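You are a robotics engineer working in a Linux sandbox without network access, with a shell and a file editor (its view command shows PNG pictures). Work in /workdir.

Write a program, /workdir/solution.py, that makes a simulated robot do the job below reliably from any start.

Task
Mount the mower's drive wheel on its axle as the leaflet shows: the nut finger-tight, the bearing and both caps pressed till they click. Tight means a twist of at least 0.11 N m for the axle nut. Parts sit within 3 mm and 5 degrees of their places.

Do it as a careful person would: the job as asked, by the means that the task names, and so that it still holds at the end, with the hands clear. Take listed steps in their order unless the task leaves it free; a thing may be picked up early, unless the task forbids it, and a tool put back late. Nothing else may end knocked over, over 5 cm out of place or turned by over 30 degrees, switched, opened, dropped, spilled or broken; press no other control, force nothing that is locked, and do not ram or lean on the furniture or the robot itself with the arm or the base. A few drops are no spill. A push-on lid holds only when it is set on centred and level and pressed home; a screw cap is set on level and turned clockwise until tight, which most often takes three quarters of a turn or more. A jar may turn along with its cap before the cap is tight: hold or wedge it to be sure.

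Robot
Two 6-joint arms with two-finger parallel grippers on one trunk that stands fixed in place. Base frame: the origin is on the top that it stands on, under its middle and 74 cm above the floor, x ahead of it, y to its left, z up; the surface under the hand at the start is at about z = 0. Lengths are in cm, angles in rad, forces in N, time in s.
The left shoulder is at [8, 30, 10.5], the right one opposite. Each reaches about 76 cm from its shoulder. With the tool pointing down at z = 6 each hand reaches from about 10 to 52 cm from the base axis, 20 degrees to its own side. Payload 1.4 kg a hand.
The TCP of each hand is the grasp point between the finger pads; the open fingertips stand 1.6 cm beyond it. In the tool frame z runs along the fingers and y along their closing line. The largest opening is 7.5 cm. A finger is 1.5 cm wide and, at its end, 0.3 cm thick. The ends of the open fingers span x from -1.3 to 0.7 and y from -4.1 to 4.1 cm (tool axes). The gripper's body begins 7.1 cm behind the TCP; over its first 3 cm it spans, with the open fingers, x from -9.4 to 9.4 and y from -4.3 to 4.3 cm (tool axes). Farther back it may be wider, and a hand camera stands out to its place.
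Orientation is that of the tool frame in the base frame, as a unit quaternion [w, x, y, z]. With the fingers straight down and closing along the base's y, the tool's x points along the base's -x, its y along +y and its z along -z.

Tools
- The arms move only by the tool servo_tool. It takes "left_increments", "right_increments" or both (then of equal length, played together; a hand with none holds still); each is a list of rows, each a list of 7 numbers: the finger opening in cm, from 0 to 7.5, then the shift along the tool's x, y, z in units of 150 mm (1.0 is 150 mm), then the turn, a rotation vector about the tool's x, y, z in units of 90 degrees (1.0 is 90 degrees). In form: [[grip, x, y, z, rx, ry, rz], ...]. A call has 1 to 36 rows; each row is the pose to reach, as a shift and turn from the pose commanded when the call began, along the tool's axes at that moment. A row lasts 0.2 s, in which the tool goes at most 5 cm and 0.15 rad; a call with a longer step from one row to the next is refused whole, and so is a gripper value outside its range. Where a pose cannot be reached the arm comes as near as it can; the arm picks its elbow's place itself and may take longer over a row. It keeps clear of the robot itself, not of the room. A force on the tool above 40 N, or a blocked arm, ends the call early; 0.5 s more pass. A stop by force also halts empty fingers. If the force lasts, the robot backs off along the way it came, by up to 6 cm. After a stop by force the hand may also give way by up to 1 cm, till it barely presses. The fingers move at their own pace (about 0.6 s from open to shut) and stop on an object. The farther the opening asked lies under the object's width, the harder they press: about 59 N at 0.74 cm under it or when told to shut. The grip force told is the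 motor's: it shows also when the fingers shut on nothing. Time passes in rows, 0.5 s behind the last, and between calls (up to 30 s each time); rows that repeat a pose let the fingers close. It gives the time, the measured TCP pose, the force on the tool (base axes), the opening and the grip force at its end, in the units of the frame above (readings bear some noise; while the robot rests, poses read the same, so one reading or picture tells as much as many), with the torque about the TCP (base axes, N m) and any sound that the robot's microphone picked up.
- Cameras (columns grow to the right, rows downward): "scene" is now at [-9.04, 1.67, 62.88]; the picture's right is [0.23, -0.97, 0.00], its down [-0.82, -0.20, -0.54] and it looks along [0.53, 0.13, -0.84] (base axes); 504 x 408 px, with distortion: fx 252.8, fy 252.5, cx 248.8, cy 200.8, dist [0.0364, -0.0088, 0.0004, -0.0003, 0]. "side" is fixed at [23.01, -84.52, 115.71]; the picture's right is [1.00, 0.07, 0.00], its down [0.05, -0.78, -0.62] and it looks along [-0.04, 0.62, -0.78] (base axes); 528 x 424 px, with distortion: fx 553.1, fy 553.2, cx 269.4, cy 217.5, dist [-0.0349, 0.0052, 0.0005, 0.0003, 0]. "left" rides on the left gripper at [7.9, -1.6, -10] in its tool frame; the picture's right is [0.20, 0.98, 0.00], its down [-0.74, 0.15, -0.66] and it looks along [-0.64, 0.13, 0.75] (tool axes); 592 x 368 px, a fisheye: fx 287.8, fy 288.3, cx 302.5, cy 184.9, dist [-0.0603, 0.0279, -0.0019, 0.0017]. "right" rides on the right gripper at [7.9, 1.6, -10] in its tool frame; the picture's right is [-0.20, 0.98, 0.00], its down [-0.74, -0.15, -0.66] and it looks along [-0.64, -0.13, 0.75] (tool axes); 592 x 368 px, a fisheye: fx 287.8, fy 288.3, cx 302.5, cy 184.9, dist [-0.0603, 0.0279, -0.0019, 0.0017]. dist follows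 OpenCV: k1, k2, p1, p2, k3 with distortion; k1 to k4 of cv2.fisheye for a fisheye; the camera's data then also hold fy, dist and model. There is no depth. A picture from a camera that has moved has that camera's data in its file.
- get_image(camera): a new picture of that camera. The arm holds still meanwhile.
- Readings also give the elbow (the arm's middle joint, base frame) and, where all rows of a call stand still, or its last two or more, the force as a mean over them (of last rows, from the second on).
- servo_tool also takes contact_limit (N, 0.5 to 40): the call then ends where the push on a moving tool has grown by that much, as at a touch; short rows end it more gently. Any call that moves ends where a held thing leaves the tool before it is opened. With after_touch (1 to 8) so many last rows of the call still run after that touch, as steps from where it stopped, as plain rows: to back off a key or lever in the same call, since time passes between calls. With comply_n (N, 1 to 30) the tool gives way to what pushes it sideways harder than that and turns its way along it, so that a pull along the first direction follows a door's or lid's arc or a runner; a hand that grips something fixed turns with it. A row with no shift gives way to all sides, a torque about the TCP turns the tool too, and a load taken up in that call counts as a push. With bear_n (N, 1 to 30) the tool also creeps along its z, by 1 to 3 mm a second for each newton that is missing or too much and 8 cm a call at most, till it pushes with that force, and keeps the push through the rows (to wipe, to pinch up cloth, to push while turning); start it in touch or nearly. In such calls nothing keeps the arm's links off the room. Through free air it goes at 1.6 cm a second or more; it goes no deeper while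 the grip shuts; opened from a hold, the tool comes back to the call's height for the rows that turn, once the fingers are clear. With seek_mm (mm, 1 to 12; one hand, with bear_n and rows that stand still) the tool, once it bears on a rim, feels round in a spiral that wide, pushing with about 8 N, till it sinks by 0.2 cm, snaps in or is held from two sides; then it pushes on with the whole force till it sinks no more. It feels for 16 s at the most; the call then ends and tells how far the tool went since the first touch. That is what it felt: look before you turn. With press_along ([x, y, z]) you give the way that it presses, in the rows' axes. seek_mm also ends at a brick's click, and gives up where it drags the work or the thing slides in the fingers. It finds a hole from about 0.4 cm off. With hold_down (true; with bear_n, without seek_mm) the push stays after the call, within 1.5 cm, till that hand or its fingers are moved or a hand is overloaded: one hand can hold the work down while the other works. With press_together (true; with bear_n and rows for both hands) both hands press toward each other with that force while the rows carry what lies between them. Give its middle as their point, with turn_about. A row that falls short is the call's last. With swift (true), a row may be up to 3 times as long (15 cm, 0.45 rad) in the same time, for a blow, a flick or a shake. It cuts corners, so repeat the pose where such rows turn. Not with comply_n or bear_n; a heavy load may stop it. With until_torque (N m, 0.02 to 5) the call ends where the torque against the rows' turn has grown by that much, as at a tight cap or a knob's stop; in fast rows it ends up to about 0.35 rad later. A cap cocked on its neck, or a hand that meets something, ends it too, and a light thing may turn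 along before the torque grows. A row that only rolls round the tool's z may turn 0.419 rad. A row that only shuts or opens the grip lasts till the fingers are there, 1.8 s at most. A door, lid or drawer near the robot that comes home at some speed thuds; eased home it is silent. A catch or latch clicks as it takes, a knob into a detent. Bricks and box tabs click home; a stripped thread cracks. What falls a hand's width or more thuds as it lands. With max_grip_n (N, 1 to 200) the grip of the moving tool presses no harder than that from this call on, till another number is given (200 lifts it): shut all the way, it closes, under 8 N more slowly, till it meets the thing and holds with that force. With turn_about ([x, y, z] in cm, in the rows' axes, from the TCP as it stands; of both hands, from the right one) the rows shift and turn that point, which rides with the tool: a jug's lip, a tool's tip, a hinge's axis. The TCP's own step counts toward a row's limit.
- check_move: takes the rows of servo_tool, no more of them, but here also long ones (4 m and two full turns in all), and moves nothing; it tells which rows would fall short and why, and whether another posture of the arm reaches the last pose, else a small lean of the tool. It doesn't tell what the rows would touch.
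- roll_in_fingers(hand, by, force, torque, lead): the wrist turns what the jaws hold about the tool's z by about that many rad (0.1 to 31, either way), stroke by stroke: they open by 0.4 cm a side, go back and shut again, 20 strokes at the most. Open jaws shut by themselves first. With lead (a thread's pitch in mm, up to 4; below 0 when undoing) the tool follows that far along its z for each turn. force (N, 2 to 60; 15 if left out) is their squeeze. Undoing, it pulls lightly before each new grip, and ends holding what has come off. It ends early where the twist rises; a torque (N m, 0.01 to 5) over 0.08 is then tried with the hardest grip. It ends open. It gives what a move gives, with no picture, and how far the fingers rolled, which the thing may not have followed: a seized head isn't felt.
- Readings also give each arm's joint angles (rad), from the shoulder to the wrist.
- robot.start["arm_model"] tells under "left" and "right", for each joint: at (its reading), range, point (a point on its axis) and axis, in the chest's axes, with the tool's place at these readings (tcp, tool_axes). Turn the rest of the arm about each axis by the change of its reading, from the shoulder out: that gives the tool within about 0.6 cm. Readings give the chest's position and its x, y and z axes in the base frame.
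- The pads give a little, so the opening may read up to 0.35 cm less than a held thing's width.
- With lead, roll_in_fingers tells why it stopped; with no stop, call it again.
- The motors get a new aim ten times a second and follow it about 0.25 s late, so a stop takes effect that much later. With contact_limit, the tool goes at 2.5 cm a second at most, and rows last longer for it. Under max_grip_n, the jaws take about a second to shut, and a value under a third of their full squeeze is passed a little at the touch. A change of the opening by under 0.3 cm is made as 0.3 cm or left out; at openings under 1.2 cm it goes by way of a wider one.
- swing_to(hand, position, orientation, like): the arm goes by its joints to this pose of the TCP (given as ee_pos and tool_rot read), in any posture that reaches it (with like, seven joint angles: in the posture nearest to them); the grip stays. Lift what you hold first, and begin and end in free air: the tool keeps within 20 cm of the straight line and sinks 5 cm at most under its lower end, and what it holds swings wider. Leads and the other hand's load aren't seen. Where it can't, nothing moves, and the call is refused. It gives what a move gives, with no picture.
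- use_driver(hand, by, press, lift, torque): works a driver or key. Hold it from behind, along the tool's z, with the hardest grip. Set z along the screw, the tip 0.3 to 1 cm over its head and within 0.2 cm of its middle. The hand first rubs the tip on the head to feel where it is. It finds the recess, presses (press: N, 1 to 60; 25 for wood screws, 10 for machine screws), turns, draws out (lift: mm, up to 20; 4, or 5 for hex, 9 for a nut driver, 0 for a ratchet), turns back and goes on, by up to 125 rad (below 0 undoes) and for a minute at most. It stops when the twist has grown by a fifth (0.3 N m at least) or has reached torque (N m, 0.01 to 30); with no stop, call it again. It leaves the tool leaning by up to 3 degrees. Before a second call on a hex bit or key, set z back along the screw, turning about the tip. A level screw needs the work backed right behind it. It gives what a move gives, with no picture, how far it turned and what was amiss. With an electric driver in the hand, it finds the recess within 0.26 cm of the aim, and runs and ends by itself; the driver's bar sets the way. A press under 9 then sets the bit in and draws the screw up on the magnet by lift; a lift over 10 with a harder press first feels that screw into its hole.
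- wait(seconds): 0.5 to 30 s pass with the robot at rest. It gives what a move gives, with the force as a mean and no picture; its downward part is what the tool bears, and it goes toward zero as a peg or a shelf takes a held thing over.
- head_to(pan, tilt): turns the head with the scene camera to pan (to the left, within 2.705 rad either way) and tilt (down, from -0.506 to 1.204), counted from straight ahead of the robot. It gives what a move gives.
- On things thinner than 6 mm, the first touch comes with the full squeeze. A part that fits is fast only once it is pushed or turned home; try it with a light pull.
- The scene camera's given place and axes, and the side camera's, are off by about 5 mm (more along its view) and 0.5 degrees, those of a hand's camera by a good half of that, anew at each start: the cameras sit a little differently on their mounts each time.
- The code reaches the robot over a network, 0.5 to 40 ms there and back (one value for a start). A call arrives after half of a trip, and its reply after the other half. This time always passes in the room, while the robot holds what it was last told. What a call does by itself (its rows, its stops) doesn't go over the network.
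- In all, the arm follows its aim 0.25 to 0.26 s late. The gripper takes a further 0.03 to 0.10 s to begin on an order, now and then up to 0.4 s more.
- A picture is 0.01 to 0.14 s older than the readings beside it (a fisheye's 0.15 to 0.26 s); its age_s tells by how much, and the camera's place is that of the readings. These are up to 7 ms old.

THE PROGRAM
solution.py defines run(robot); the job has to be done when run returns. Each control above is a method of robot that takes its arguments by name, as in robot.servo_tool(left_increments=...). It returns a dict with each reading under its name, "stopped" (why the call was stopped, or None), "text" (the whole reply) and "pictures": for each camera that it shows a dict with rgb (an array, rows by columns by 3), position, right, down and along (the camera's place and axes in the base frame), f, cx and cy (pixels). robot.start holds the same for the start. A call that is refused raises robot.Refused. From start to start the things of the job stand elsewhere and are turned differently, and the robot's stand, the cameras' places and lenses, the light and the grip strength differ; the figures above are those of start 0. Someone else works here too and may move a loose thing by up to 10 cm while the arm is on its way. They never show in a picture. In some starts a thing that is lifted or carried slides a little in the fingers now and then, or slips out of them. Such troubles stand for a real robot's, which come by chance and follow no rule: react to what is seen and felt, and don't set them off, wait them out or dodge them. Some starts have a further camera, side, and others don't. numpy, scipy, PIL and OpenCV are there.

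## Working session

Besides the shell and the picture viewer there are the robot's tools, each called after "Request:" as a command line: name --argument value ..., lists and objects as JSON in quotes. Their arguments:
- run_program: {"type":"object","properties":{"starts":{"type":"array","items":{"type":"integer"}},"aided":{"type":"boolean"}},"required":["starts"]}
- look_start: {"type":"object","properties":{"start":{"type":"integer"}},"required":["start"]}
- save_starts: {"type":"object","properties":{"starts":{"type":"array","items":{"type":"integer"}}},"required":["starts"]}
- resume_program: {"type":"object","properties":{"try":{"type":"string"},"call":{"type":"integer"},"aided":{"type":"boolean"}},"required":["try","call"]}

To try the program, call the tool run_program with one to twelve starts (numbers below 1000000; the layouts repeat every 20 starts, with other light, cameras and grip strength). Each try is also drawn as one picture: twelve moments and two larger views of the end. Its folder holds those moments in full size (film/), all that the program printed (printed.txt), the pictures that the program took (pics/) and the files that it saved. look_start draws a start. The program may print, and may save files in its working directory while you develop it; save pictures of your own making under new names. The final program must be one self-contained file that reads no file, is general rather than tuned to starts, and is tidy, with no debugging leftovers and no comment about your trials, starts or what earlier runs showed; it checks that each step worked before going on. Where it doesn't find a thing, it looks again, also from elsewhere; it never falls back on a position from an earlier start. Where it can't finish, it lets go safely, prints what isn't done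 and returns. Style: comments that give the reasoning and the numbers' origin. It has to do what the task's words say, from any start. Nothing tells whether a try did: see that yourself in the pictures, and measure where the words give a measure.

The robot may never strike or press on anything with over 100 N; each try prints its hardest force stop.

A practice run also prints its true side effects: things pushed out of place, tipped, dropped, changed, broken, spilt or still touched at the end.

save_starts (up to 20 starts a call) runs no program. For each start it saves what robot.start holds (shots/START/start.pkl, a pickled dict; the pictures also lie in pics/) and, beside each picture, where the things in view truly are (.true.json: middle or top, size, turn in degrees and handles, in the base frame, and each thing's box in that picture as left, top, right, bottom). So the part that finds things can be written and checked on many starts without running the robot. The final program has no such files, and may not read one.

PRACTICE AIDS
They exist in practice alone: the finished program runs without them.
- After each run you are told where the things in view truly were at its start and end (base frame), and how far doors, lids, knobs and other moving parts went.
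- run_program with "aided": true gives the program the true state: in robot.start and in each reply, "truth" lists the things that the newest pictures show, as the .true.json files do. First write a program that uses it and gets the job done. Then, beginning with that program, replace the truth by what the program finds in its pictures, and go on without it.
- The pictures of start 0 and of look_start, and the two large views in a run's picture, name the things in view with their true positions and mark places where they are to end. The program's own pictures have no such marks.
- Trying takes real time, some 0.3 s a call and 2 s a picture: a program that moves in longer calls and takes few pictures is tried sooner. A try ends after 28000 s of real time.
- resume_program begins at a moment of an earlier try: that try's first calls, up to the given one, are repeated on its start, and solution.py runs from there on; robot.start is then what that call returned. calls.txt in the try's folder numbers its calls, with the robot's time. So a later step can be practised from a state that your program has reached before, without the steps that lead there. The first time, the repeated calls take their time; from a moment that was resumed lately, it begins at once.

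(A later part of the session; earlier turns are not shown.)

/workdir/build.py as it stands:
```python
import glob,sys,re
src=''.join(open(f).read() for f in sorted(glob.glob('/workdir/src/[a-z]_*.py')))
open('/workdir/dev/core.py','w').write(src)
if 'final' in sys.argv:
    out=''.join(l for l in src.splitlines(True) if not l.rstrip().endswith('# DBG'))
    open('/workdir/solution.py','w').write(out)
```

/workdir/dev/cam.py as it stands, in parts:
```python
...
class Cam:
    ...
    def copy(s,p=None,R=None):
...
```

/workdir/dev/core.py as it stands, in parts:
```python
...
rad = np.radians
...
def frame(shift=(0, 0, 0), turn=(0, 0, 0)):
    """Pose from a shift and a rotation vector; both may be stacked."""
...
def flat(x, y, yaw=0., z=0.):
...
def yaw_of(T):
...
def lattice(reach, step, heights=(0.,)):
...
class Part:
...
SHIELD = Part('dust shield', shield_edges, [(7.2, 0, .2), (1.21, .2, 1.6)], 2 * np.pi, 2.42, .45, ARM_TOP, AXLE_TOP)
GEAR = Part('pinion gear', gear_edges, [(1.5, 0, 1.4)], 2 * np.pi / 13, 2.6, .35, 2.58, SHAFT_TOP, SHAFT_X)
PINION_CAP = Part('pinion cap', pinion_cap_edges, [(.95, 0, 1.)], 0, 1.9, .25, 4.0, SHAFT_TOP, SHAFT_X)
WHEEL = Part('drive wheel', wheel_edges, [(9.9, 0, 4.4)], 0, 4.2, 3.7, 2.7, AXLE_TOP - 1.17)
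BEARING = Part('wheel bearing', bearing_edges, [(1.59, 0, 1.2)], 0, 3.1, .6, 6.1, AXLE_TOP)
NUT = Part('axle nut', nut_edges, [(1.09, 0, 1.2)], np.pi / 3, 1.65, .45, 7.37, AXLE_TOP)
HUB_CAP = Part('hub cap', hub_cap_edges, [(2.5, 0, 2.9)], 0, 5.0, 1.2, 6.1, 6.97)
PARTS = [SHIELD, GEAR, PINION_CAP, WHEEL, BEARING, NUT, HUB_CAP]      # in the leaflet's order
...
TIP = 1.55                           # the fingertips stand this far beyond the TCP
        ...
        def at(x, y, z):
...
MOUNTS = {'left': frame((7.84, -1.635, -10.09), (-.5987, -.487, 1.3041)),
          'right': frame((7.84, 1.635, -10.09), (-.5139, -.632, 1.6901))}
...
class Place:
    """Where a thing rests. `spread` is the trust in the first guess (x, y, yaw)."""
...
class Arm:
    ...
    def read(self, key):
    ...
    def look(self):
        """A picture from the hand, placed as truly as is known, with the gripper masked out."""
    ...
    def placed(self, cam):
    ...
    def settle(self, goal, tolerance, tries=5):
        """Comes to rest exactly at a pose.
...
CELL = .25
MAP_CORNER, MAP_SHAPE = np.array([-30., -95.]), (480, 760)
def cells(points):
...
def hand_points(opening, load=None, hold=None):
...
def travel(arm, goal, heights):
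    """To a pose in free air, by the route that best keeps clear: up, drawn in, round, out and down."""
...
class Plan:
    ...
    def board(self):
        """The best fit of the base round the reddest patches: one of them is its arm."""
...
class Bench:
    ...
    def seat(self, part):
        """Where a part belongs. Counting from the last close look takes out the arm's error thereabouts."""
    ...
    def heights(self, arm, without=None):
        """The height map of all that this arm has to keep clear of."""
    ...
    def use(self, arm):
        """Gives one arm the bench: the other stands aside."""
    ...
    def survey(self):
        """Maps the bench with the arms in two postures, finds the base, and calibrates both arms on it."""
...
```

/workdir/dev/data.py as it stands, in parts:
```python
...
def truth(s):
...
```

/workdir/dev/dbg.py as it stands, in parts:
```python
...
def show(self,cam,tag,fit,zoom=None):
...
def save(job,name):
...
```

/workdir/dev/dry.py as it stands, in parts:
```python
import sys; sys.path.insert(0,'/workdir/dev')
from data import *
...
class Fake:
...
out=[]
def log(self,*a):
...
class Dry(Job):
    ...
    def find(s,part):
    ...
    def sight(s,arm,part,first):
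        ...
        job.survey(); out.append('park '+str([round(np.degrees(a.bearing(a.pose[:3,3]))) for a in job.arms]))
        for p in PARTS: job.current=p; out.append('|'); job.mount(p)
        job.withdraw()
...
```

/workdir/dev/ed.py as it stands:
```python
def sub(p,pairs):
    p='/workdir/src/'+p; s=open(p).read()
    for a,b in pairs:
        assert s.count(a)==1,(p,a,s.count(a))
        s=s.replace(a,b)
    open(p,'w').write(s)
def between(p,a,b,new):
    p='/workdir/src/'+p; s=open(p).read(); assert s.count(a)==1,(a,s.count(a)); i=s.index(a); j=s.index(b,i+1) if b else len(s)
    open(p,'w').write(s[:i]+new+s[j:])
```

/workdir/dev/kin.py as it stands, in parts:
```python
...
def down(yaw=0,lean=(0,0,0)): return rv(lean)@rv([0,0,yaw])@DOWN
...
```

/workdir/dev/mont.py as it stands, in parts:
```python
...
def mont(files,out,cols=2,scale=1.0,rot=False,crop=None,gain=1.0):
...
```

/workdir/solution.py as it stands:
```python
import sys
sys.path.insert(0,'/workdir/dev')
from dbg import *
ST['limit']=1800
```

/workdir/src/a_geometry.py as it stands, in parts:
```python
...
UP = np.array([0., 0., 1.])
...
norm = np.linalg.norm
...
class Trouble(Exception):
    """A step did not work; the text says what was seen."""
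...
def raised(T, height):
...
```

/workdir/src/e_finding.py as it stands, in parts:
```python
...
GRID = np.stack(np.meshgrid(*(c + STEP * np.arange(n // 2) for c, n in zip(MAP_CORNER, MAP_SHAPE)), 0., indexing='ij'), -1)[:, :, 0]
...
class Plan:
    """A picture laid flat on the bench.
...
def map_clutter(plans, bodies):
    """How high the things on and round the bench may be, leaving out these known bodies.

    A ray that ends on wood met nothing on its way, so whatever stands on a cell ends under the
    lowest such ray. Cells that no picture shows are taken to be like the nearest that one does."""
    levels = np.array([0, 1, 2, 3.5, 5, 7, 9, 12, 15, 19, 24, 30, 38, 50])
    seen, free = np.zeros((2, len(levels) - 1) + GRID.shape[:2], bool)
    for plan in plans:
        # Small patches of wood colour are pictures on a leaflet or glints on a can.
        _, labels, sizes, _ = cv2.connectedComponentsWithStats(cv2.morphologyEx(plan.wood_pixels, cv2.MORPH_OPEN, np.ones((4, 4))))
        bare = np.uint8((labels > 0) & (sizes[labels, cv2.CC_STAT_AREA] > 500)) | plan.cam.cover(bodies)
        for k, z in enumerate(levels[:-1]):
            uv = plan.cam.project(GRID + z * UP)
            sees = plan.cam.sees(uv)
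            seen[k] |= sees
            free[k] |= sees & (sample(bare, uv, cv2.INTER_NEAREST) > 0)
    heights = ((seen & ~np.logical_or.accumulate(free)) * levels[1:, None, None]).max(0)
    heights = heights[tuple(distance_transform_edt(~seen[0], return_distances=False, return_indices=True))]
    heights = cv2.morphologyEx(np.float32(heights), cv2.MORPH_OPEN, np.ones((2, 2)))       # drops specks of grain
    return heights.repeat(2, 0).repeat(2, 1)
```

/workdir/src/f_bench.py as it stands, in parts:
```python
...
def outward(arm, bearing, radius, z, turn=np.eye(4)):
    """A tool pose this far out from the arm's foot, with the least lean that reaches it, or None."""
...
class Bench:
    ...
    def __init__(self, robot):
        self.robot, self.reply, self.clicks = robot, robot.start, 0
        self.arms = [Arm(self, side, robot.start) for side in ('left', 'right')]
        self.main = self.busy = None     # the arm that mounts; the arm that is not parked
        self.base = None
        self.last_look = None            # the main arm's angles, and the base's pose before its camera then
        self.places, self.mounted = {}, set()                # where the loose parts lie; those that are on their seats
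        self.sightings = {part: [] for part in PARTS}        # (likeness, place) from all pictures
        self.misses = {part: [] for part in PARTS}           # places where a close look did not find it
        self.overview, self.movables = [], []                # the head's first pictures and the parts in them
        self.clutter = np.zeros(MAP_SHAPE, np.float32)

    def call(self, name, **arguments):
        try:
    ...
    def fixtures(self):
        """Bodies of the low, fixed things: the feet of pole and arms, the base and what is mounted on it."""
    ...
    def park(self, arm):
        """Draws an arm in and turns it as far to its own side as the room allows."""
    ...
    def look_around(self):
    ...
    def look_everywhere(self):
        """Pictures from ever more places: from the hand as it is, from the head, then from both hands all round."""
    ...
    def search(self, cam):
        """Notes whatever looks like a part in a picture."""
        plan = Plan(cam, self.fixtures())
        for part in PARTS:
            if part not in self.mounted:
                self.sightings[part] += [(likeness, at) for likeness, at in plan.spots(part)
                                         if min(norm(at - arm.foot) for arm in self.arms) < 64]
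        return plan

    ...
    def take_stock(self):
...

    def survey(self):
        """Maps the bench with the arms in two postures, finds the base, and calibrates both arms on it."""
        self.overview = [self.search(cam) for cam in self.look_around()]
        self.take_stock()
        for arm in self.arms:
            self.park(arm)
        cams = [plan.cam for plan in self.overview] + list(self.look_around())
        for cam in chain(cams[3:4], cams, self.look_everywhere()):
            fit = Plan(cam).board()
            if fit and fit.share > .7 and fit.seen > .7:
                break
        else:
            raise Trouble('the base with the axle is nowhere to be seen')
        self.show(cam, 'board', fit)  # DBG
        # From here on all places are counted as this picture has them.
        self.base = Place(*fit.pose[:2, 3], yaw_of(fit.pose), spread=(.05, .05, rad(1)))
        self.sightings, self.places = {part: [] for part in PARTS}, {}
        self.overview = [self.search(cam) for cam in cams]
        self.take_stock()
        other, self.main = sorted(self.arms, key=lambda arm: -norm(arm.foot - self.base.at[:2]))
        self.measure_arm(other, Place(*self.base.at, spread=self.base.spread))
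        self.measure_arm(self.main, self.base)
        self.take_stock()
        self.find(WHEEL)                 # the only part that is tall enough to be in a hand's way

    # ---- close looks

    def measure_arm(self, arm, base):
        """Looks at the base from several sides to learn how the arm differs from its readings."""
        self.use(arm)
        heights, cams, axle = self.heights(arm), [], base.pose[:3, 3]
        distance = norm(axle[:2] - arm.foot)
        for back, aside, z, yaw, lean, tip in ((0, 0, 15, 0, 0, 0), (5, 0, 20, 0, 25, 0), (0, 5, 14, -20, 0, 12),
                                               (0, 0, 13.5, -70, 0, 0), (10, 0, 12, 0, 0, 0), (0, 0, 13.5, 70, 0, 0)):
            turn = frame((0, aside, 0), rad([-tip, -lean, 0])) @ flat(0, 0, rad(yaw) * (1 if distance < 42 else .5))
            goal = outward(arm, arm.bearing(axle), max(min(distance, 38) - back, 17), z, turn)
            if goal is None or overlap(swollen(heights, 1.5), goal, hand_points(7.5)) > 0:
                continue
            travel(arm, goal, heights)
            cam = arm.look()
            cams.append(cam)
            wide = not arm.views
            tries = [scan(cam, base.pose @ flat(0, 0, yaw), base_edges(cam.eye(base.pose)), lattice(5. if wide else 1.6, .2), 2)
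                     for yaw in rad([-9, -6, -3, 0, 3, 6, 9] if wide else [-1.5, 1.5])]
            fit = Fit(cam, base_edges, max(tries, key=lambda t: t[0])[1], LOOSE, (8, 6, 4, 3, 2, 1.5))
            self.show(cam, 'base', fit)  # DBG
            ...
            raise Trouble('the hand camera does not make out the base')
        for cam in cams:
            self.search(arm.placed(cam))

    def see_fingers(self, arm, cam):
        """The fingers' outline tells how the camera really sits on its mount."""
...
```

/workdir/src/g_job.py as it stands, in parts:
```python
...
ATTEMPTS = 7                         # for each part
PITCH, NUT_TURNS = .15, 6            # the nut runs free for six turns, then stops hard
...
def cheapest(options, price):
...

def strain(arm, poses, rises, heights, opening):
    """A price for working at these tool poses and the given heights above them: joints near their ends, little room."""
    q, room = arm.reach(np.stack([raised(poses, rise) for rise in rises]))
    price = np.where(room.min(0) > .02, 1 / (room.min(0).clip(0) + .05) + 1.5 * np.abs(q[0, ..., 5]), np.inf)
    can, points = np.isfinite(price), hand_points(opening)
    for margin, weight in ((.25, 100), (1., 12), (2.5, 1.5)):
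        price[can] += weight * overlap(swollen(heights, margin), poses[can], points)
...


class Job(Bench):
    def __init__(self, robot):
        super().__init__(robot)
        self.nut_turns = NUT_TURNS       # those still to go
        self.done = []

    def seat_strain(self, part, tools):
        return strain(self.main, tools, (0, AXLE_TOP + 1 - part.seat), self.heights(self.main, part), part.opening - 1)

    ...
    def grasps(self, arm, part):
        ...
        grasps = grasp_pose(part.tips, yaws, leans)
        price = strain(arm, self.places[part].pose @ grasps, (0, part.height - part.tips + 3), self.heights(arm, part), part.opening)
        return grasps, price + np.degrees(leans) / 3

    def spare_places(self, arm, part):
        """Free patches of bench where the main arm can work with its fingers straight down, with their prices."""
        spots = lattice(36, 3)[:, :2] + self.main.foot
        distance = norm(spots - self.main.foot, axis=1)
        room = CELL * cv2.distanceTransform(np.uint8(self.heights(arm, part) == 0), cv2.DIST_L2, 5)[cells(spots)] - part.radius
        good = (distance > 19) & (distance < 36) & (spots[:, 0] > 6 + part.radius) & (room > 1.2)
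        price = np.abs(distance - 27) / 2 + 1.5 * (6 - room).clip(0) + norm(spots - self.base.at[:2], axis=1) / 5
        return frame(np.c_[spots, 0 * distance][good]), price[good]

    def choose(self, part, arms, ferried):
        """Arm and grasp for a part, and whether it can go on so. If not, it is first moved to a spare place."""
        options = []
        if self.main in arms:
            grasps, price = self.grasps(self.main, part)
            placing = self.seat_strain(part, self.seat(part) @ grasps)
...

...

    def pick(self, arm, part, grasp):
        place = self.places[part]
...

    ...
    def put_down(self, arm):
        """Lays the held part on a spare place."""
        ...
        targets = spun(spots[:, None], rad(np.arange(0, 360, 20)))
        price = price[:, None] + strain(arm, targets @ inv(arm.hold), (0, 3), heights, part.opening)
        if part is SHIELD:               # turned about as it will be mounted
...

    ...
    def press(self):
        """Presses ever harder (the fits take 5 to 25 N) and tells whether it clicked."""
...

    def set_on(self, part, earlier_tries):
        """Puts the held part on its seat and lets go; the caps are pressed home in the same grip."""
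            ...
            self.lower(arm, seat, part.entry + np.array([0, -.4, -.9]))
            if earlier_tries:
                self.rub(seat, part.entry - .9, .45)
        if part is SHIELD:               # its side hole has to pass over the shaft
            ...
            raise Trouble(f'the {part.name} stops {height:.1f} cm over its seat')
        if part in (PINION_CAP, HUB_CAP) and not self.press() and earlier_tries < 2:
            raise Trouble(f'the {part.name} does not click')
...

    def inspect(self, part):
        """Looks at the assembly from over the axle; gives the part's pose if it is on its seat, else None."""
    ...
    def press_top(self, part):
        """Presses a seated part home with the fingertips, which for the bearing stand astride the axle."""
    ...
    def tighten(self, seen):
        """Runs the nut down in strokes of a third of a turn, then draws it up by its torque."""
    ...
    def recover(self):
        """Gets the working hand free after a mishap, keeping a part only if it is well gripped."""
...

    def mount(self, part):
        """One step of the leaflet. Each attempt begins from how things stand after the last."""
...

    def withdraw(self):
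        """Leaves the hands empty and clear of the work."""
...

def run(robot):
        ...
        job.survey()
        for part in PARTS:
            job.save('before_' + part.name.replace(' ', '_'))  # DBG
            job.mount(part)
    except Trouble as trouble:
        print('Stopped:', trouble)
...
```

```bash
cd /workdir; cat > /tmp/e2.py <<'E'
import sys; sys.path.insert(0,'/workdir/dev')
from ed import *
sub('g_job.py',[
("""        self.nut_turns = NUT_TURNS       # those still to go
""","""        self.nut_turns = NUT_TURNS       # those still to go
        self.ready = False               # whether the held part is gripped so that it can be mounted
"""),
("""def strain(arm, poses, rises, heights, opening):
    \"\"\"A price for working at these tool poses and the given heights above them: joints near their ends, little room.\"\"\"
""","""def strain(arm, poses, rises, heights, opening):
    \"\"\"A price for working at these tool poses and the given heights above them: joints near their ends, little room.\"\"\"
"""),
("""    can, points = np.isfinite(price), hand_points(opening)
""","""    view = np.linspace(TIP * UP, MOUNTS[arm.side][:3, 3], 12)        # the camera has to see the fingertips
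    can, points = np.isfinite(price), np.r_[hand_points(opening), view]
"""),
("""        good = (distance > 19) & (distance < 36) & (spots[:, 0] > 6 + part.radius) & (room > 1.2)
""","""        good = (distance > 19) & (distance < 36) & (spots[:, 0] > 6 + part.radius) & (room > 1.2) & (self.leeway(part, spots) > 1)
"""),
("""    def spare_places(self""","""    def leeway(self, part, at):
        \"\"\"How much more room than the hand needs will be left at a place once shield and wheel overhang the board.\"\"\"
        needs = {SHIELD: 0, WHEEL: SHIELD.radius, GEAR: SHIELD.radius + 3, PINION_CAP: SHIELD.radius + 3}.get(part, WHEEL.radius + 5)
        return norm(at - self.base.at[:2], axis=-1) - part.radius - needs

    def spare_places(self"""),
])
between('g_job.py',"    def choose(self","    def pick(self",'''    def choose(self, part, arms, direct):
        """Arm and grasp for a part, and whether it is fit for mounting. `direct` demands that or rules it out (None: as it suits)."""
        options = []
        if self.main in arms and direct is not False:
            grasps, price = self.grasps(self.main, part)
            placing = self.seat_strain(part, self.seat(part) @ grasps)
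            placing -= np.nan_to_num(placing.min(), posinf=0)
            # Only the shield must go on at one turn; the nut is turned with the fingers straight down.
            price = price + (placing if part is SHIELD else placing.min(1, keepdims=True))
            price[1 if part is NUT else 3:] = np.inf
            options.append((price.min(), self.main, cheapest(grasps, price), True))
        if not direct and not (options and options[0][0] < 25):
            for arm in arms:
                grasps, price = self.grasps(arm, part)
                spots, comfort = self.spare_places(arm, part)
                putting = strain(arm, spots[:, None, None] @ grasps[:, ::2], (0, 3), self.heights(arm, part), part.opening)
                price = price + (putting.min(2) + comfort[:, None]).min(0, initial=np.inf)[:, None]
                options.append((price.min(), arm, cheapest(grasps, price), False))
        self.log('choose', part.name, [(round(o[0]), o[1].side, o[3]) if o[0] < 1e9 else None for o in options])  # DBG
        price, *choice = min(options, key=lambda option: option[0])
        if not np.isfinite(price):
            self.misses[part].append(self.places.pop(part).at[:2])
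            raise Trouble(f'the {part.name} lies out of reach')
        return choice

    def take(self, part, direct=None):
        """Picks a part up with the hand that suits."""
        self.find(part)
        above = part.height - part.tips + .7             # the fingertips clear its top
        arm, grasp, _ = self.choose(part, [arm for arm in self.arms if arm.views], direct)
        self.use(arm)
        arm.grip = part.opening
        travel(arm, raised(self.places[part].pose @ grasp, above + 2.3), self.heights(arm))
        self.sight(arm, part, True)
        _, grasp, self.ready = self.choose(part, [arm], direct)          # now its place and turn are known
        travel(arm, raised(self.places[part].pose @ grasp, above + 1), self.heights(arm))
        arm.settle(raised(self.places[part].pose @ grasp, above), .2, 2)
        self.sight(arm, part, False)
        self.pick(arm, part, grasp)

    def fetch(self, part):
        """Gets a part into the main hand, if need be by way of a spare place."""
        self.take(part)
        if not self.ready:
            self.put_down(self.busy)
            self.use(self.main)
            self.take(part, True)

    def make_room(self, part):
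        """Lays a part farther off if it would be shut in where it lies."""
        if self.busy and self.busy.load:
            return self.put_down(self.busy)
        self.find(part)
        if self.leeway(part, self.places[part].at[:2]) < 0:
            self.take(part, False)
            self.put_down(self.busy)

''')
between('g_job.py',"    def mount(self","    def withdraw",'''    def persist(self, step, part):
        """Repeats a step until it works. Each attempt begins from how things stand after the last."""
        self.tries = self.clicks = 0
        for attempt in range(ATTEMPTS):
            try:
                if attempt:
                    self.recover()
                return step(part)
            except Trouble as trouble:
                print('Trouble:', trouble)
                self.log('TROUBLE', part.name, trouble)  # DBG
        raise Trouble(f'no attempt with the {part.name} worked')

    def mount(self, part):
        """One step of the leaflet."""
        if self.busy and self.busy.load and not self.ready:
            self.put_down(self.busy)
        pose = self.inspect(part) if self.tries and not self.main.load else None
        if pose is None:
            if not self.main.load:
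                self.fetch(part)
            self.tries += 1
            self.ready = self.tries % 2 == 1             # after two tries in one grip it is gripped anew
            self.set_on(part)
            pose = self.inspect(part)
        if pose is None:
            raise Trouble(f'the {part.name} is not on its seat')
        if part is NUT:
            self.tighten(pose)
        elif part in (PINION_CAP, BEARING, HUB_CAP) and not self.clicks:
            self.press_top(part)
        self.done.append(part)

''')
sub('g_job.py',[
("""        for part in PARTS:
            job.save('before_' + part.name.replace(' ', '_'))  # DBG
            job.mount(part)
""","""        job.save('surveyed')  # DBG
        for part in PARTS[1:]:
            job.persist(job.make_room, part)
        for part in PARTS:
            job.save('before_' + part.name.replace(' ', '_'))  # DBG
            job.persist(job.mount, part)
"""),
("def set_on(self, part, earlier_tries):","def set_on(self, part):"),
("            if earlier_tries:\n","            if self.tries > 1:\n"),
("and not self.press() and earlier_tries < 2:","and not self.press() and self.tries < 3:"),
("        self.done = []\n","        self.tries = 0                   # how often the present part has been set on\n        self.done = []\n"),
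])
s=open('/workdir/src/a_geometry.py').read()
if not s.startswith('"""'):
    open('/workdir/src/a_geometry.py','w').write('''"""Mounts the mower's drive wheel as the leaflet shows.

The order is: dust shield, pinion gear, pinion cap, wheel, bearing, axle nut, hub cap.

The head camera finds the base and the parts by their colour and maps what else stands on the
bench. The arms' readings are millimetres and degrees off, so each arm is first calibrated on the
base with its own camera, and every grip and every seat is then measured close up by fitting an
edge model of the part to the picture. The arm nearer to the axle mounts; the other one hands over
what lies out of its reach by way of the bench. A step counts as done only when the part is seen on
its seat and, where it should, has clicked or come tight; otherwise it is taken up again.
"""
'''+s)
E
python3 /tmp/e2.py; python3 build.py; cd dev; python3 - <<'E'
s=open('dry.py').read()
s=s.replace("for p in PARTS: job.current=p; out.append('|'); job.mount(p)","for p in PARTS[1:]: job.current=p; job.persist(job.make_room,p)\n        for p in PARTS: job.current=p; out.append('|'); job.persist(job.mount,p)")
open('dry.py','w').write(s)
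E
(timeout 560 python3 dry.py 0 2 4 6 8 10 12 14 > /tmp/dryA.txt 2>&1 &) ; timeout 560 python3 dry.py 1 9 17 19 5 7 11 15 > /tmp/dryB.txt 2>&1; sleep 5; cat /tmp/dryA.txt /tmp/dryB.txt | grep -v ^Trouble | cut -c1-900
```

```text
Traceback (most recent call last):
  File "/workdir/dev/dry.py", line 65, in <module>
    for p in PARTS: job.current=p; out.append('|'); job.persist(job.mount,p)
                                                    ~~~~~~~~~~~^^^^^^^^^^^^^
  File "/workdir/dev/core.py", line 1509, in persist
    return step(part)
  File "/workdir/dev/core.py", line 1522, in mount
    self.fetch(part)
    ~~~~~~~~~~^^^^^^
  File "/workdir/dev/core.py", line 1244, in fetch
    self.take(part)
    ~~~~~~~~~^^^^^^
  File "/workdir/dev/core.py", line 1231, in take
    arm, grasp, _ = self.choose(part, [arm for arm in self.arms if arm.views], direct)
                    ~~~~~~~~~~~^^^^^^^^^^^^^^^^^^^^^^^^^^^^^^^^^^^^^^^^^^^^^^^^^^^^^^^
  File "/workdir/dev/core.py", line 1217, in choose
    putting = strain(arm, spots[:, None, None] @ grasps[:, ::2], (0, 3), self.heights(arm, part), part.opening)
  File "/workdir/dev/core.py", line 1158, in strain
    q, room = arm.reach(np.stack([raised(poses, rise) for rise in rises]))
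              ~~~~~~~~~^^^^^^^^^^^^^^^^^^^^^^^^^^^^^^^^^^^^^^^^^^^^^^^^^^^
  File "/workdir/dev/core.py", line 524, in reach
    q, miss = self.inverse(T, q)
              ~~~~~~~~~~~~^^^^^^
  File "/workdir/dev/core.py", line 497, in inverse
    if np.abs(miss).max() < 1e-3:
       ~~~~~~~~~~~~~~~~^^
ValueError: zero-size array to reduction operation maximum which has no identity
```

```bash
cd /workdir; python3 - <<'E'
import sys; sys.path.insert(0,'/workdir/dev')
from ed import *
sub('c_arm.py',[("if np.abs(miss).max() < 1e-3:","if np.abs(miss).max(initial=0) < 1e-3:")])
E
python3 build.py; cd dev; sleep 100; cat /tmp/dryA.txt | cut -c1-700; timeout 200 python3 dry.py 1 -v | grep -v -e lower -e settled | head -30 | cut -c1-200
```

```text
Trouble: the dust shield lies out of reach
0 !travel 17425 [11.2, 49.3, 15.0] right:6 left:6 ?drive wheel park [75, -75] ?pinion gear [(218,L,F),(247,R,F)] [(218,L,F)] | [None,None,None] dust shield the dust shield lies out of reach ?dust shield [None,(34,L,F),None] [None,(34,L,F)] [(34,L,T)] [(34,L,T)] | [(29,L,T),(8,L,F),(21,R,F)] [(29,L,T),(8,L,F)] [(29,L,T)] [(29,L,T)] | [(28,L,T),(13,L,F),(10,R,F)] !travel 7805 [30.6, -14.3, 5.5] [(9,R,F)] !travel 8401 [11.2, -49.3, 15.0] [(27,L,T)] [(27,L,T)] | [(34,L,T),(10,L,F),None] [(34,L,T),(10,L,F)] [(34,L,T)] [(34,L,T)] | [(48,L,T),(27,L,F),(33,R,F)] [(48,L,T),(16,L,F)] [(34,L,T)] [(34,L,T)] | [None,None,(16,R,F)] !travel 7770 [31.7, -35.4, 5.9] [(14,R,F)] !travel 9576 [11.2, -49.3, 15.0
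Traceback (most recent call last):
  File "/workdir/dev/dry.py", line 65, in <module>
    for p in PARTS: job.current=p; out.append('|'); job.persist(job.mount,p)
                                                    ~~~~~~~~~~~^^^^^^^^^^^^^
  File "/workdir/dev/core.py", line 1509, in persist
    return step(part)
  File "/workdir/dev/core.py", line 1522, in mount
    self.fetch(part)
    ~~~~~~~~~~^^^^^^
  File "/workdir/dev/core.py", line 1244, in fetch
    self.take(part)
    ~~~~~~~~~^^^^^^
  File "/workdir/dev/core.py", line 1231, in take
    arm, grasp, _ = self.choose(part, [arm for arm in self.arms if arm.views], direct)
                    ~~~~~~~~~~~^^^^^^^^^^^^^^^^^^^^^^^^^^^^^^^^^^^^^^^^^^^^^^^^^^^^^^^
  File "/workdir/dev/core.py", line 1217, in choose
    putting = strain(arm, spots[:, None, None] @ grasps[:, ::2], (0, 3), self.heights(arm, part), part.opening)
  File "/workdir/dev/core.py", line 1158, in strain
    q, room = arm.reach(np.stack([raised(poses, rise) for rise in rises]))
              ~~~~~~~~~^^^^^^^^^^^^^^^^^^^^^^^^^^^^^^^^^^^^^^^^^^^^^^^^^^^
  File "/workdir/dev/core.py", line 524, in reach
    q, miss = self.inverse(T, q)
              ~~~~~~~~~~~~^^^^^^
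  File "/workdir/dev/core.py", line 497, in inverse
    if np.abs(miss).max(initial=0) < 1e-3:
       ^^^^^^^^^^^^^^^^^^
ValueError: zero-size array to reduction operation maximum which has no identity
believe dust shield [32.3 -4.4] 0.99
believe pinion gear [46.2 25.2] 0.86
believe pinion cap [23.2 26.3] 0.93
believe wheel bearing [17.2 18.3] 0.97
believe axle nut [ 13.7 -10.3] 0.91
believe hub cap [49.8 -6.2] 0.94
  travel left 36 [[39.7, 29.5, 19.0], [26.0, 30.0, 19.0], [26.0, 30.0, 15.0]]
  travel right 49 [[39.7, -29.6, 15.5], [11.2, -49.3, 15.0], [11.2, -49.3, 15.0]]
believe dust shield [32.3 -4.4] 0.99
believe pinion gear [45.7 24.6] 0.99
believe pinion cap [23.2 25.7] 0.95
believe wheel bearing [17.2 18.3] 0.97
believe axle nut [ 13.7 -10.3] 0.97
believe hub cap [49.4 -5.8] 0.99
  travel right 0 [[11.2, -49.3, 15.0]]
believe drive wheel [24.8 53.2] 0.29
choose pinion cap [(16, 'left', False), (926, 'right', False)]
  travel left 16 [[26.0, 30.0, 15.0], [23.2, 25.7, 8.0], [23.2, 25.7, 5.5]]
choose pinion cap [(16, 'left', False)]
  travel left 4 [[23.0, 26.1, 4.3]]
  travel left 23 [[23.0, 26.1, 4.8], [21.0, 9.0, 4.3], [21.0, 9.0, 4.3]]
choose wheel bearing [(12, 'left', False), (935, 'right', False)]
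  travel left 16 [[17.2, 18.3, 5.7]]
choose wheel bearing [(12, 'left', False)]
  travel left 3 [[17.2, 18.3, 5.7], [16.9, 17.9, 4.4], [16.9, 17.9, 4.4]]
  travel left 22 [[16.9, 17.9, 5.1], [15.0, 3.0, 4.6], [15.0, 3.0, 4.6]]
choose dust shield [(34, 'left', True), None, None]
  travel left 25 [[32.0, -4.2, 6.3]]
choose dust shield [(35, 'left', True), None]
  travel left 3 [[32.3, -5.2, 5.0]]
```

```bash
cd /workdir; pkill -f dry.py; python3 - <<'E'
import sys; sys.path.insert(0,'/workdir/dev')
from ed import *
sub('g_job.py',[
("def strain(arm, poses, rises, heights, opening):","def strain(arm, poses, rises, heights, points):"),
("""    view = np.linspace(TIP * UP, MOUNTS[arm.side][:3, 3], 12)        # the camera has to see the fingertips
    can, points = np.isfinite(price), np.r_[hand_points(opening), view]
""","""    can = np.isfinite(price)
"""),
("self.heights(self.main, part), part.opening - 1)","self.heights(self.main, part), hand_points(part.opening - 1))"),
("""        price = strain(arm, self.places[part].pose @ grasps, (0, part.height - part.tips + 3), self.heights(arm, part), part.opening)
""","""        points = np.r_[hand_points(part.opening), np.linspace(TIP * UP, MOUNTS[arm.side][:3, 3], 12)]      # with the line of sight
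        price = strain(arm, self.places[part].pose @ grasps, (0, part.height - part.tips + 3), self.heights(arm, part), points)
"""),
("(0, 3), self.heights(arm, part), part.opening)","(0, 3), self.heights(arm, part), hand_points(part.opening))"),
("(0, 3), heights, part.opening)","(0, 3), heights, hand_points(part.opening))"),
("placing -= np.nan_to_num(placing.min(), posinf=0)","placing -= np.nan_to_num(placing[:3].min(), posinf=0)"),
])
E
python3 build.py; cd dev; cat > maps.py <<'E'
import sys; args=[int(a) for a in sys.argv[1:]]; sys.argv=sys.argv[:1]
from dry import *
from mont import mont
ims=[]
def draw(job,T,tag):
    H=job.clutter.copy()
    im=cv2.applyColorMap(np.uint8(np.sqrt(H/50)*255),cv2.COLORMAP_TURBO)
    for n,t in T.items():
        i,j=cells(np.array(t['centre'])); cv2.circle(im,(int(j),int(i)),int(max(t['size'][:2])*2),(255,255,255),1)
    for a in job.arms:
        i,j=cells(a.pose[:3,3]); cv2.circle(im,(int(j),int(i)),8,(255,0,255),-1); i,j=cells(a.foot); cv2.circle(im,(int(j),int(i)),8,(0,0,0),-1)
    im=np.ascontiguousarray(im[::-1,::-1]); cv2.putText(im,tag,(10,470),0,1.2,(255,255,255),2); return im
for n in args:
    r=Fake(n); job=r.job=Dry(r); job.T=truth(n); job.got=set(); out.clear()
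    for p in PARTS: job.T.setdefault(p.name,dict(centre=[57.1,-54],yaw=0,size=[1,1]))
    job.survey(); ims.append(draw(job,job.T,str(n)))
    w=sorted(job.sightings[WHEEL],key=lambda s:-s[0])[:3]
    print(n,job.T['drive wheel']['centre'][:2],[(round(l,2),np.round(p).tolist()) for l,p in w],' '.join(out),flush=True)
mont(ims,f'/tmp/maps{args[0]}.png',3,.62)
E
(python3 maps.py 0 1 2 3 4 5 6 7 8 > /tmp/mA.txt 2>&1 &); python3 maps.py 9 10 11 12 13 14 15 16 17 18 19 > /tmp/mB.txt 2>&1; cat /tmp/mA.txt /tmp/mB.txt
```

```text
0 [29.0, 44.9] [(np.float64(0.52), [30.0, 47.0]), (np.float64(0.29), [57.0, 5.0]), (np.float64(0.17), [-20.0, 42.0])] !travel 17425 [11.2, 49.3, 15.0] right:6 left:6 ?drive wheel
1 [24.8, 53.2] [(np.float64(0.29), [61.0, 20.0]), (np.float64(0.29), [61.0, 20.0]), (np.float64(0.29), [61.0, 20.0])] right:6 left:6 ?drive wheel
2 [19.1, 62.4] [(np.float64(0.96), [20.0, 64.0]), (np.float64(0.96), [20.0, 64.0]), (np.float64(0.96), [20.0, 64.0])] !travel 934 [11.2, 49.3, 15.0] right:6 !travel 3607 [25.3, -35.2, 15.0] left:6
3 [37.2, 36.6] [(np.float64(0.99), [38.0, 37.0]), (np.float64(0.88), [38.0, 37.0]), (np.float64(0.16), [32.0, -6.0])] !travel 18353 [11.2, 49.3, 15.0] right:6 left:6
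4 [31.8, 61.1] [(np.float64(0.23), [19.0, 88.0]), (np.float64(0.23), [19.0, 88.0]), (np.float64(0.23), [19.0, 88.0])] right:6 left:6 ?drive wheel
5 [27.1, 45.3] [(np.float64(0.26), [25.0, 47.0]), (np.float64(0.21), [54.0, -66.0]), (np.float64(0.16), [27.0, -7.0])] !travel 15983 [11.2, 49.3, 15.0] right:6 !travel 11804 [26.0, -30.0, 15.0] left:6 ?drive wheel
6 [30.3, 38.0] [(np.float64(0.88), [31.0, 38.0]), (np.float64(0.19), [39.0, -11.0]), (np.float64(0.19), [39.0, -11.0])] !travel 17499 [11.2, 49.3, 15.0] !travel 1476 [11.2, -49.3, 15.0] right:6 left:6
7 [29.7, 48.0] [(np.float64(0.27), [5.0, 88.0]), (np.float64(0.27), [5.0, 88.0]), (np.float64(0.27), [5.0, 88.0])] !travel 13651 [11.2, 49.3, 15.0] right:6 left:4 ?drive wheel
8 [34.6, 37.3] [(np.float64(0.99), [36.0, 37.0]), (np.float64(0.8), [36.0, 37.0]), (np.float64(0.31), [60.0, 6.0])] !travel 18533 [11.2, 49.3, 15.0] !travel 2488 [11.2, -49.3, 15.0] right:6 left:6
9 [60.5, 22.1] [(np.float64(0.99), [62.0, 23.0]), (np.float64(0.93), [61.0, 24.0]), (np.float64(0.76), [62.0, 22.0])] right:6 left:6
10 [26.9, 46.3] [(np.float64(0.2), [25.0, 48.0]), (np.float64(0.15), [55.0, -66.0]), (np.float64(0.1), [56.0, 0.0])] !travel 12048 [11.2, 49.3, 15.0] right:6 left:6 ?drive wheel
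11 [34.6, 46.5] [(np.float64(0.23), [57.0, 1.0]), (np.float64(0.17), [30.0, -3.0]), (np.float64(0.17), [30.0, -3.0])] !travel 17181 [11.2, 49.3, 15.0] right:6 !travel 9762 [26.0, -30.0, 15.0] left:6 ?drive wheel
12 [22.4, 5.1] [(np.float64(0.95), [23.0, 6.0]), (np.float64(0.95), [23.0, 6.0]), (np.float64(0.95), [23.0, 6.0])] !travel 15952 [11.2, -49.3, 15.0] left:6 right:6
13 [38.7, 39.6] [(np.float64(0.95), [41.0, 40.0]), (np.float64(0.78), [39.0, 42.0]), (np.float64(0.31), [63.0, 2.0])] !travel 17173 [11.2, 49.3, 15.0] right:6 left:6
14 [38.7, 54.1] [(np.float64(0.28), [60.0, 9.0]), (np.float64(0.19), [49.0, -21.0]), (np.float64(0.17), [49.0, -20.0])] right:6 left:6 ?drive wheel
15 [24.6, 52.2] [(np.float64(0.2), [17.0, 88.0]), (np.float64(0.2), [17.0, 88.0]), (np.float64(0.2), [17.0, 88.0])] right:6 left:6 ?drive wheel
16 [30.9, 46.9] [(np.float64(0.34), [58.0, 22.0]), (np.float64(0.34), [58.0, 22.0]), (np.float64(0.34), [58.0, 22.0])] !travel 14873 [11.2, 49.3, 15.0] right:6 left:4 ?drive wheel
17 [29.1, 49.4] [(np.float64(0.26), [57.0, -27.0]), (np.float64(0.16), [26.0, -3.0]), (np.float64(0.16), [26.0, -3.0])] !travel 2111 [11.2, 49.3, 15.0] right:6 !travel 9218 [26.0, -30.0, 15.0] left:6 ?drive wheel
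18 [28.0, 39.9] [(np.float64(0.18), [48.0, 10.0]), (np.float64(0.16), [48.0, 12.0]), (np.float64(0.15), [48.0, 12.0])] !travel 18021 [11.2, 49.3, 15.0] !travel 1937 [11.2, -49.3, 15.0] right:6 left:5 ?drive wheel
19 [26.4, 45.4] [(np.float64(0.24), [51.0, -66.0]), (np.float64(0.17), [29.0, -12.0]), (np.float64(0.17), [28.0, -12.0])] !travel 1867 [25.3, 35.2, 15.0] right:6 !travel 11371 [26.0, -30.0, 15.0] left:6 ?drive wheel
```

View /tmp/maps0.png

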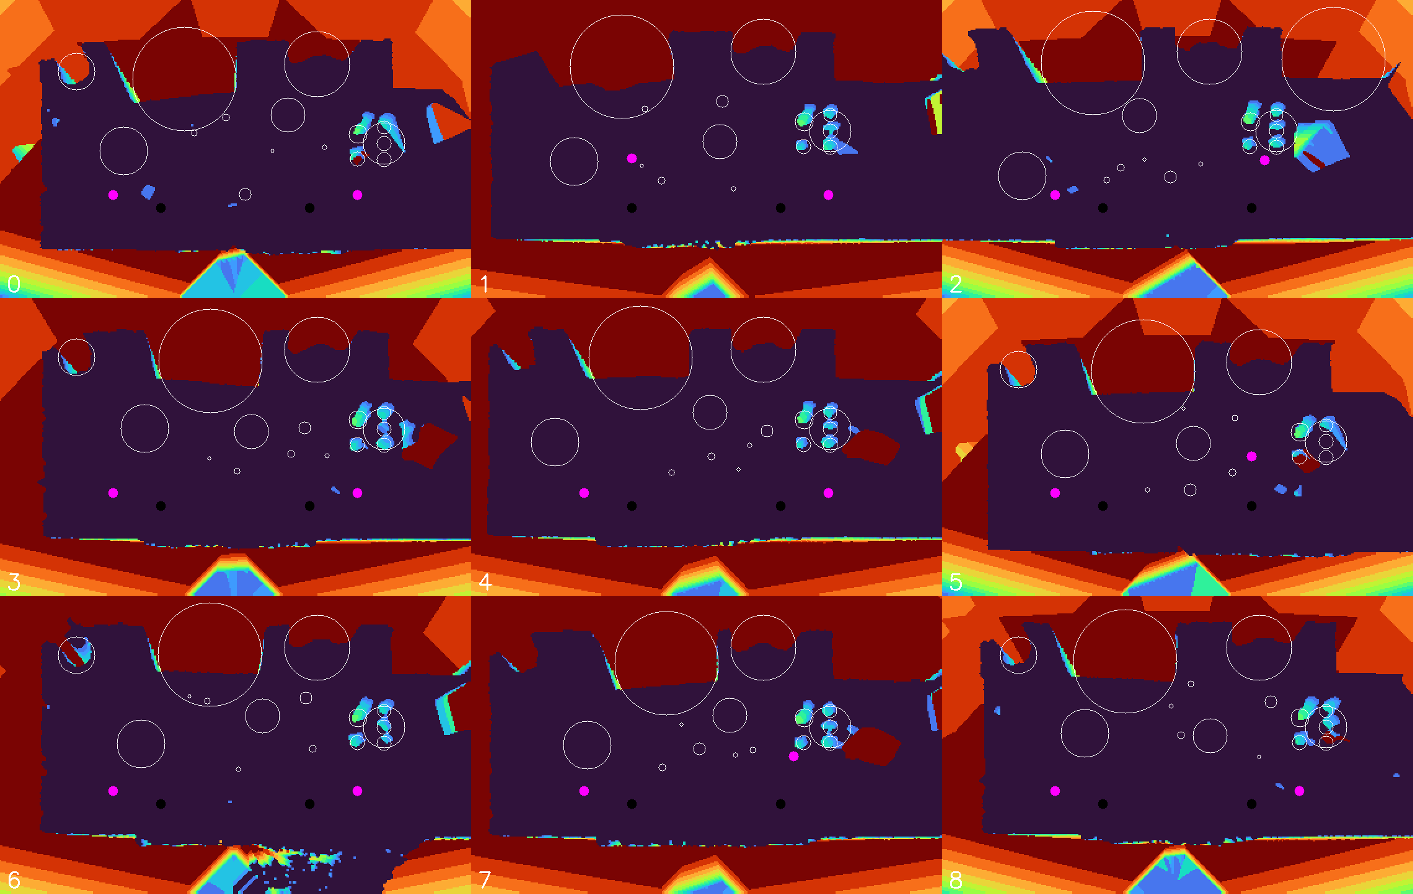

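```bash
cd /workdir/dev; python3 - <<'E'
from data import *
from mont import mont
T=truth(0); print(T['pinion gear'])
print(sorted(os.listdir('/workdir/runs/024_start0/pics'))[:30])
import glob
fs=sorted(glob.glob('/workdir/runs/024_start0/pics/*left.png'))
a=cv2.resize(cv2.imread('/workdir/shots/0/pics/000_side.png')[60:260,200:500],None,fx=2,fy=2,interpolation=cv2.INTER_CUBIC)
mont([a,cv2.imread(fs[-1])[::-1,::-1]],'/tmp/a.png',2,1,gain=1.2)
E
```

```text
{'name': 'pinion gear', 'centre': [36.3, 16.4, 0.7], 'size': [2.5, 2.6, 1.4], 'yaw': 13.0, 'tilt': 0, 'foot_top_z': [0.0, 1.4], 'box': [121, 11, 171, 59]}
['000_left.json', '000_left.png', '000_right.json', '000_right.png', '000_scene.json', '000_scene.png', '000_side.json', '000_side.png', '005_scene.json', '005_scene.png', '007_scene.json', '007_scene.png', '009_scene.json', '009_scene.png', '010_left.json', '010_left.png', '011_right.json', '011_right.png', '013_left.json', '013_left.png', '016_left.json', '016_left.png', '020_right.json', '020_right.png', '023_right.json', '023_right.png']
```

View /tmp/a.png

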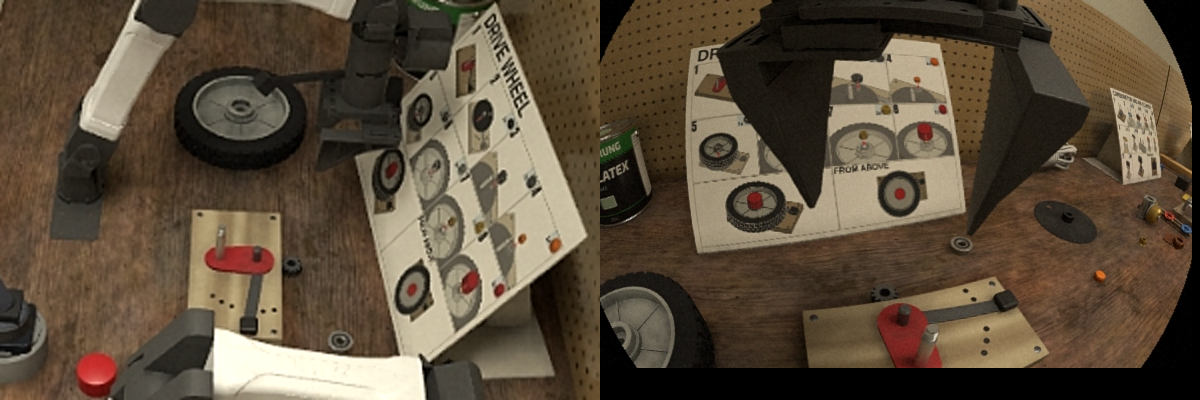

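```bash
cd /workdir; cat > /tmp/e3.py <<'E'
import sys; sys.path.insert(0,'/workdir/dev')
from ed import *
sub('e_finding.py',[
("""    heights = ((seen & ~np.logical_or.accumulate(free)) * levels[1:, None, None]).max(0)
""","""    heights = levels[np.logical_and.accumulate(seen & ~free).sum(0)]
"""),
("""    lowest such ray. Cells that no picture shows are taken to be like the nearest that one does.""",
"""    lowest such ray. What is out of sight is taken to be free over a cell, and for a whole cell to
    be like the nearest one in sight."""),
])
between('f_bench.py',"    def survey(self):","    # ---- close looks",'''    def survey(self):
        """Maps the bench with the arms in two postures, finds the base, and calibrates both arms on it."""
        self.overview, views = [self.search(cam) for cam in self.look_around()], []
        self.take_stock()
        for arm in self.arms:            # each arm hides its own corner from the head, so it looks there before it parks
            side = np.sign(arm.foot[1])
            travel(arm, outward(arm, side * rad(-15), 20, 16, flat(0, 0, side * rad(70))), self.heights(arm))
            views.append((arm, arm.look()))
            self.search(views[-1][1])
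            self.take_stock()
            self.park(arm)
        self.overview += [self.search(cam) for cam in self.look_around()]
        for cam in chain([self.overview[i].cam for i in (3, 4, 5, 0, 1, 2)], self.look_everywhere()):
            fit = Plan(cam).board()
            if fit and fit.share > .7 and fit.seen > .7:
                break
        else:
            raise Trouble('the base with the axle is nowhere to be seen')
        self.show(cam, 'board', fit)  # DBG
        # From here on all places are counted as this picture has them.
        self.base = Place(*fit.pose[:2, 3], yaw_of(fit.pose), spread=(.05, .05, rad(1)))
        self.take_stock()
        other, self.main = sorted(self.arms, key=lambda arm: -norm(arm.foot - self.base.at[:2]))
        views += self.measure_arm(other, Place(*self.base.at, spread=self.base.spread))
        views += self.measure_arm(self.main, self.base)
        # With the base masked out and the arms calibrated, all pictures are gone through once more.
        self.sightings, self.places, self.movables = {part: [] for part in PARTS}, {}, []
        self.overview = [self.search(plan.cam) for plan in self.overview]
        for arm, cam in views:
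            self.search(arm.placed(cam))
        self.take_stock()

''')
sub('f_bench.py',[
("""        for cam in cams:
            self.search(arm.placed(cam))

""","""        return [(arm, cam) for cam in cams]

"""),
("""Looks at the base from several sides to learn how the arm differs from its readings.""","""Looks at the base from several sides to learn how the arm differs from its readings; gives the pictures."""),
("""        self.clutter = np.zeros(MAP_SHAPE, np.float32)
""","""        self.clutter = np.zeros(MAP_SHAPE, np.float32)
        self.bare = np.zeros(GRID.shape[:2], bool)           # where wood has been seen
"""),
("""        plan = Plan(cam, self.fixtures())
""","""        plan = Plan(cam, self.fixtures())
        self.bare |= plan.wood
"""),
])
between('g_job.py',"    def spare_places(self","    def choose(",'''    def spare_places(self, arm, part):
        """Free patches of bench where the main arm can work with its fingers straight down, with their prices."""
        spots = lattice(42, 3)[:, :2] + self.main.foot
        distance = norm(spots - self.main.foot, axis=1)
        free = np.uint8(self.heights(arm, part) == 0) & cv2.dilate(np.uint8(self.bare), np.ones((3, 3))).repeat(2, 0).repeat(2, 1)
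        room = CELL * cv2.distanceTransform(free, cv2.DIST_L2, 5)[cells(spots)] - part.radius
        good = (distance > 19) & (distance < 41) & (spots[:, 0] > 6 + part.radius) & (room > 1.2) & (self.leeway(part, spots) > 1)
        price = np.abs(distance - 27) / 2 + 1.5 * (6 - room).clip(0) + norm(spots - self.base.at[:2], axis=1) / 5
        if arm is self.main:             # the middle of the bench is kept free for handing over
            price += 5 * (np.abs(spots[:, 1]) < 14)
        best = np.flatnonzero(good)[np.argsort(price[good])[:40]]
        return frame(np.c_[spots, 0 * distance][best]), price[best]

''')
sub('g_job.py',[("for part in PARTS[1:]:\n            job.persist(job.make_room","for part in [WHEEL, *PARTS[1:]]:                 # the wheel first: it is tall enough to be in a hand's way\n            job.persist(job.make_room")])
E
python3 /tmp/e3.py; python3 build.py; grep -n "def run" -A14 src/g_job.py
```

```text
417:def run(robot):
418-    job = Job(robot)
419-    try:
420-        job.survey()
421-        job.save('surveyed')  # DBG
422-        for part in [WHEEL, *PARTS[1:]]:                 # the wheel first: it is tall enough to be in a hand's way
423-            job.persist(job.make_room, part)
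424-        for part in PARTS:
425-            job.save('before_' + part.name.replace(' ', '_'))  # DBG
426-            job.persist(job.mount, part)
427-    except Trouble as trouble:
428-        print('Stopped:', trouble)
429-    try:
430-        job.withdraw()
431-    except Trouble as trouble:
```

```bash
cd /workdir; python3 - <<'E'
import sys; sys.path.insert(0,'/workdir/dev')
from ed import *
sub('g_job.py',[("""            price += 5 * (np.abs(spots[:, 1]) < 14)
""","""            price += 5 * (np.abs(spots[:, 1]) < 14)
        else:
            good &= norm(spots - arm.foot, axis=1) < 48
""")])
E
python3 build.py
```

```text
(no output)
```

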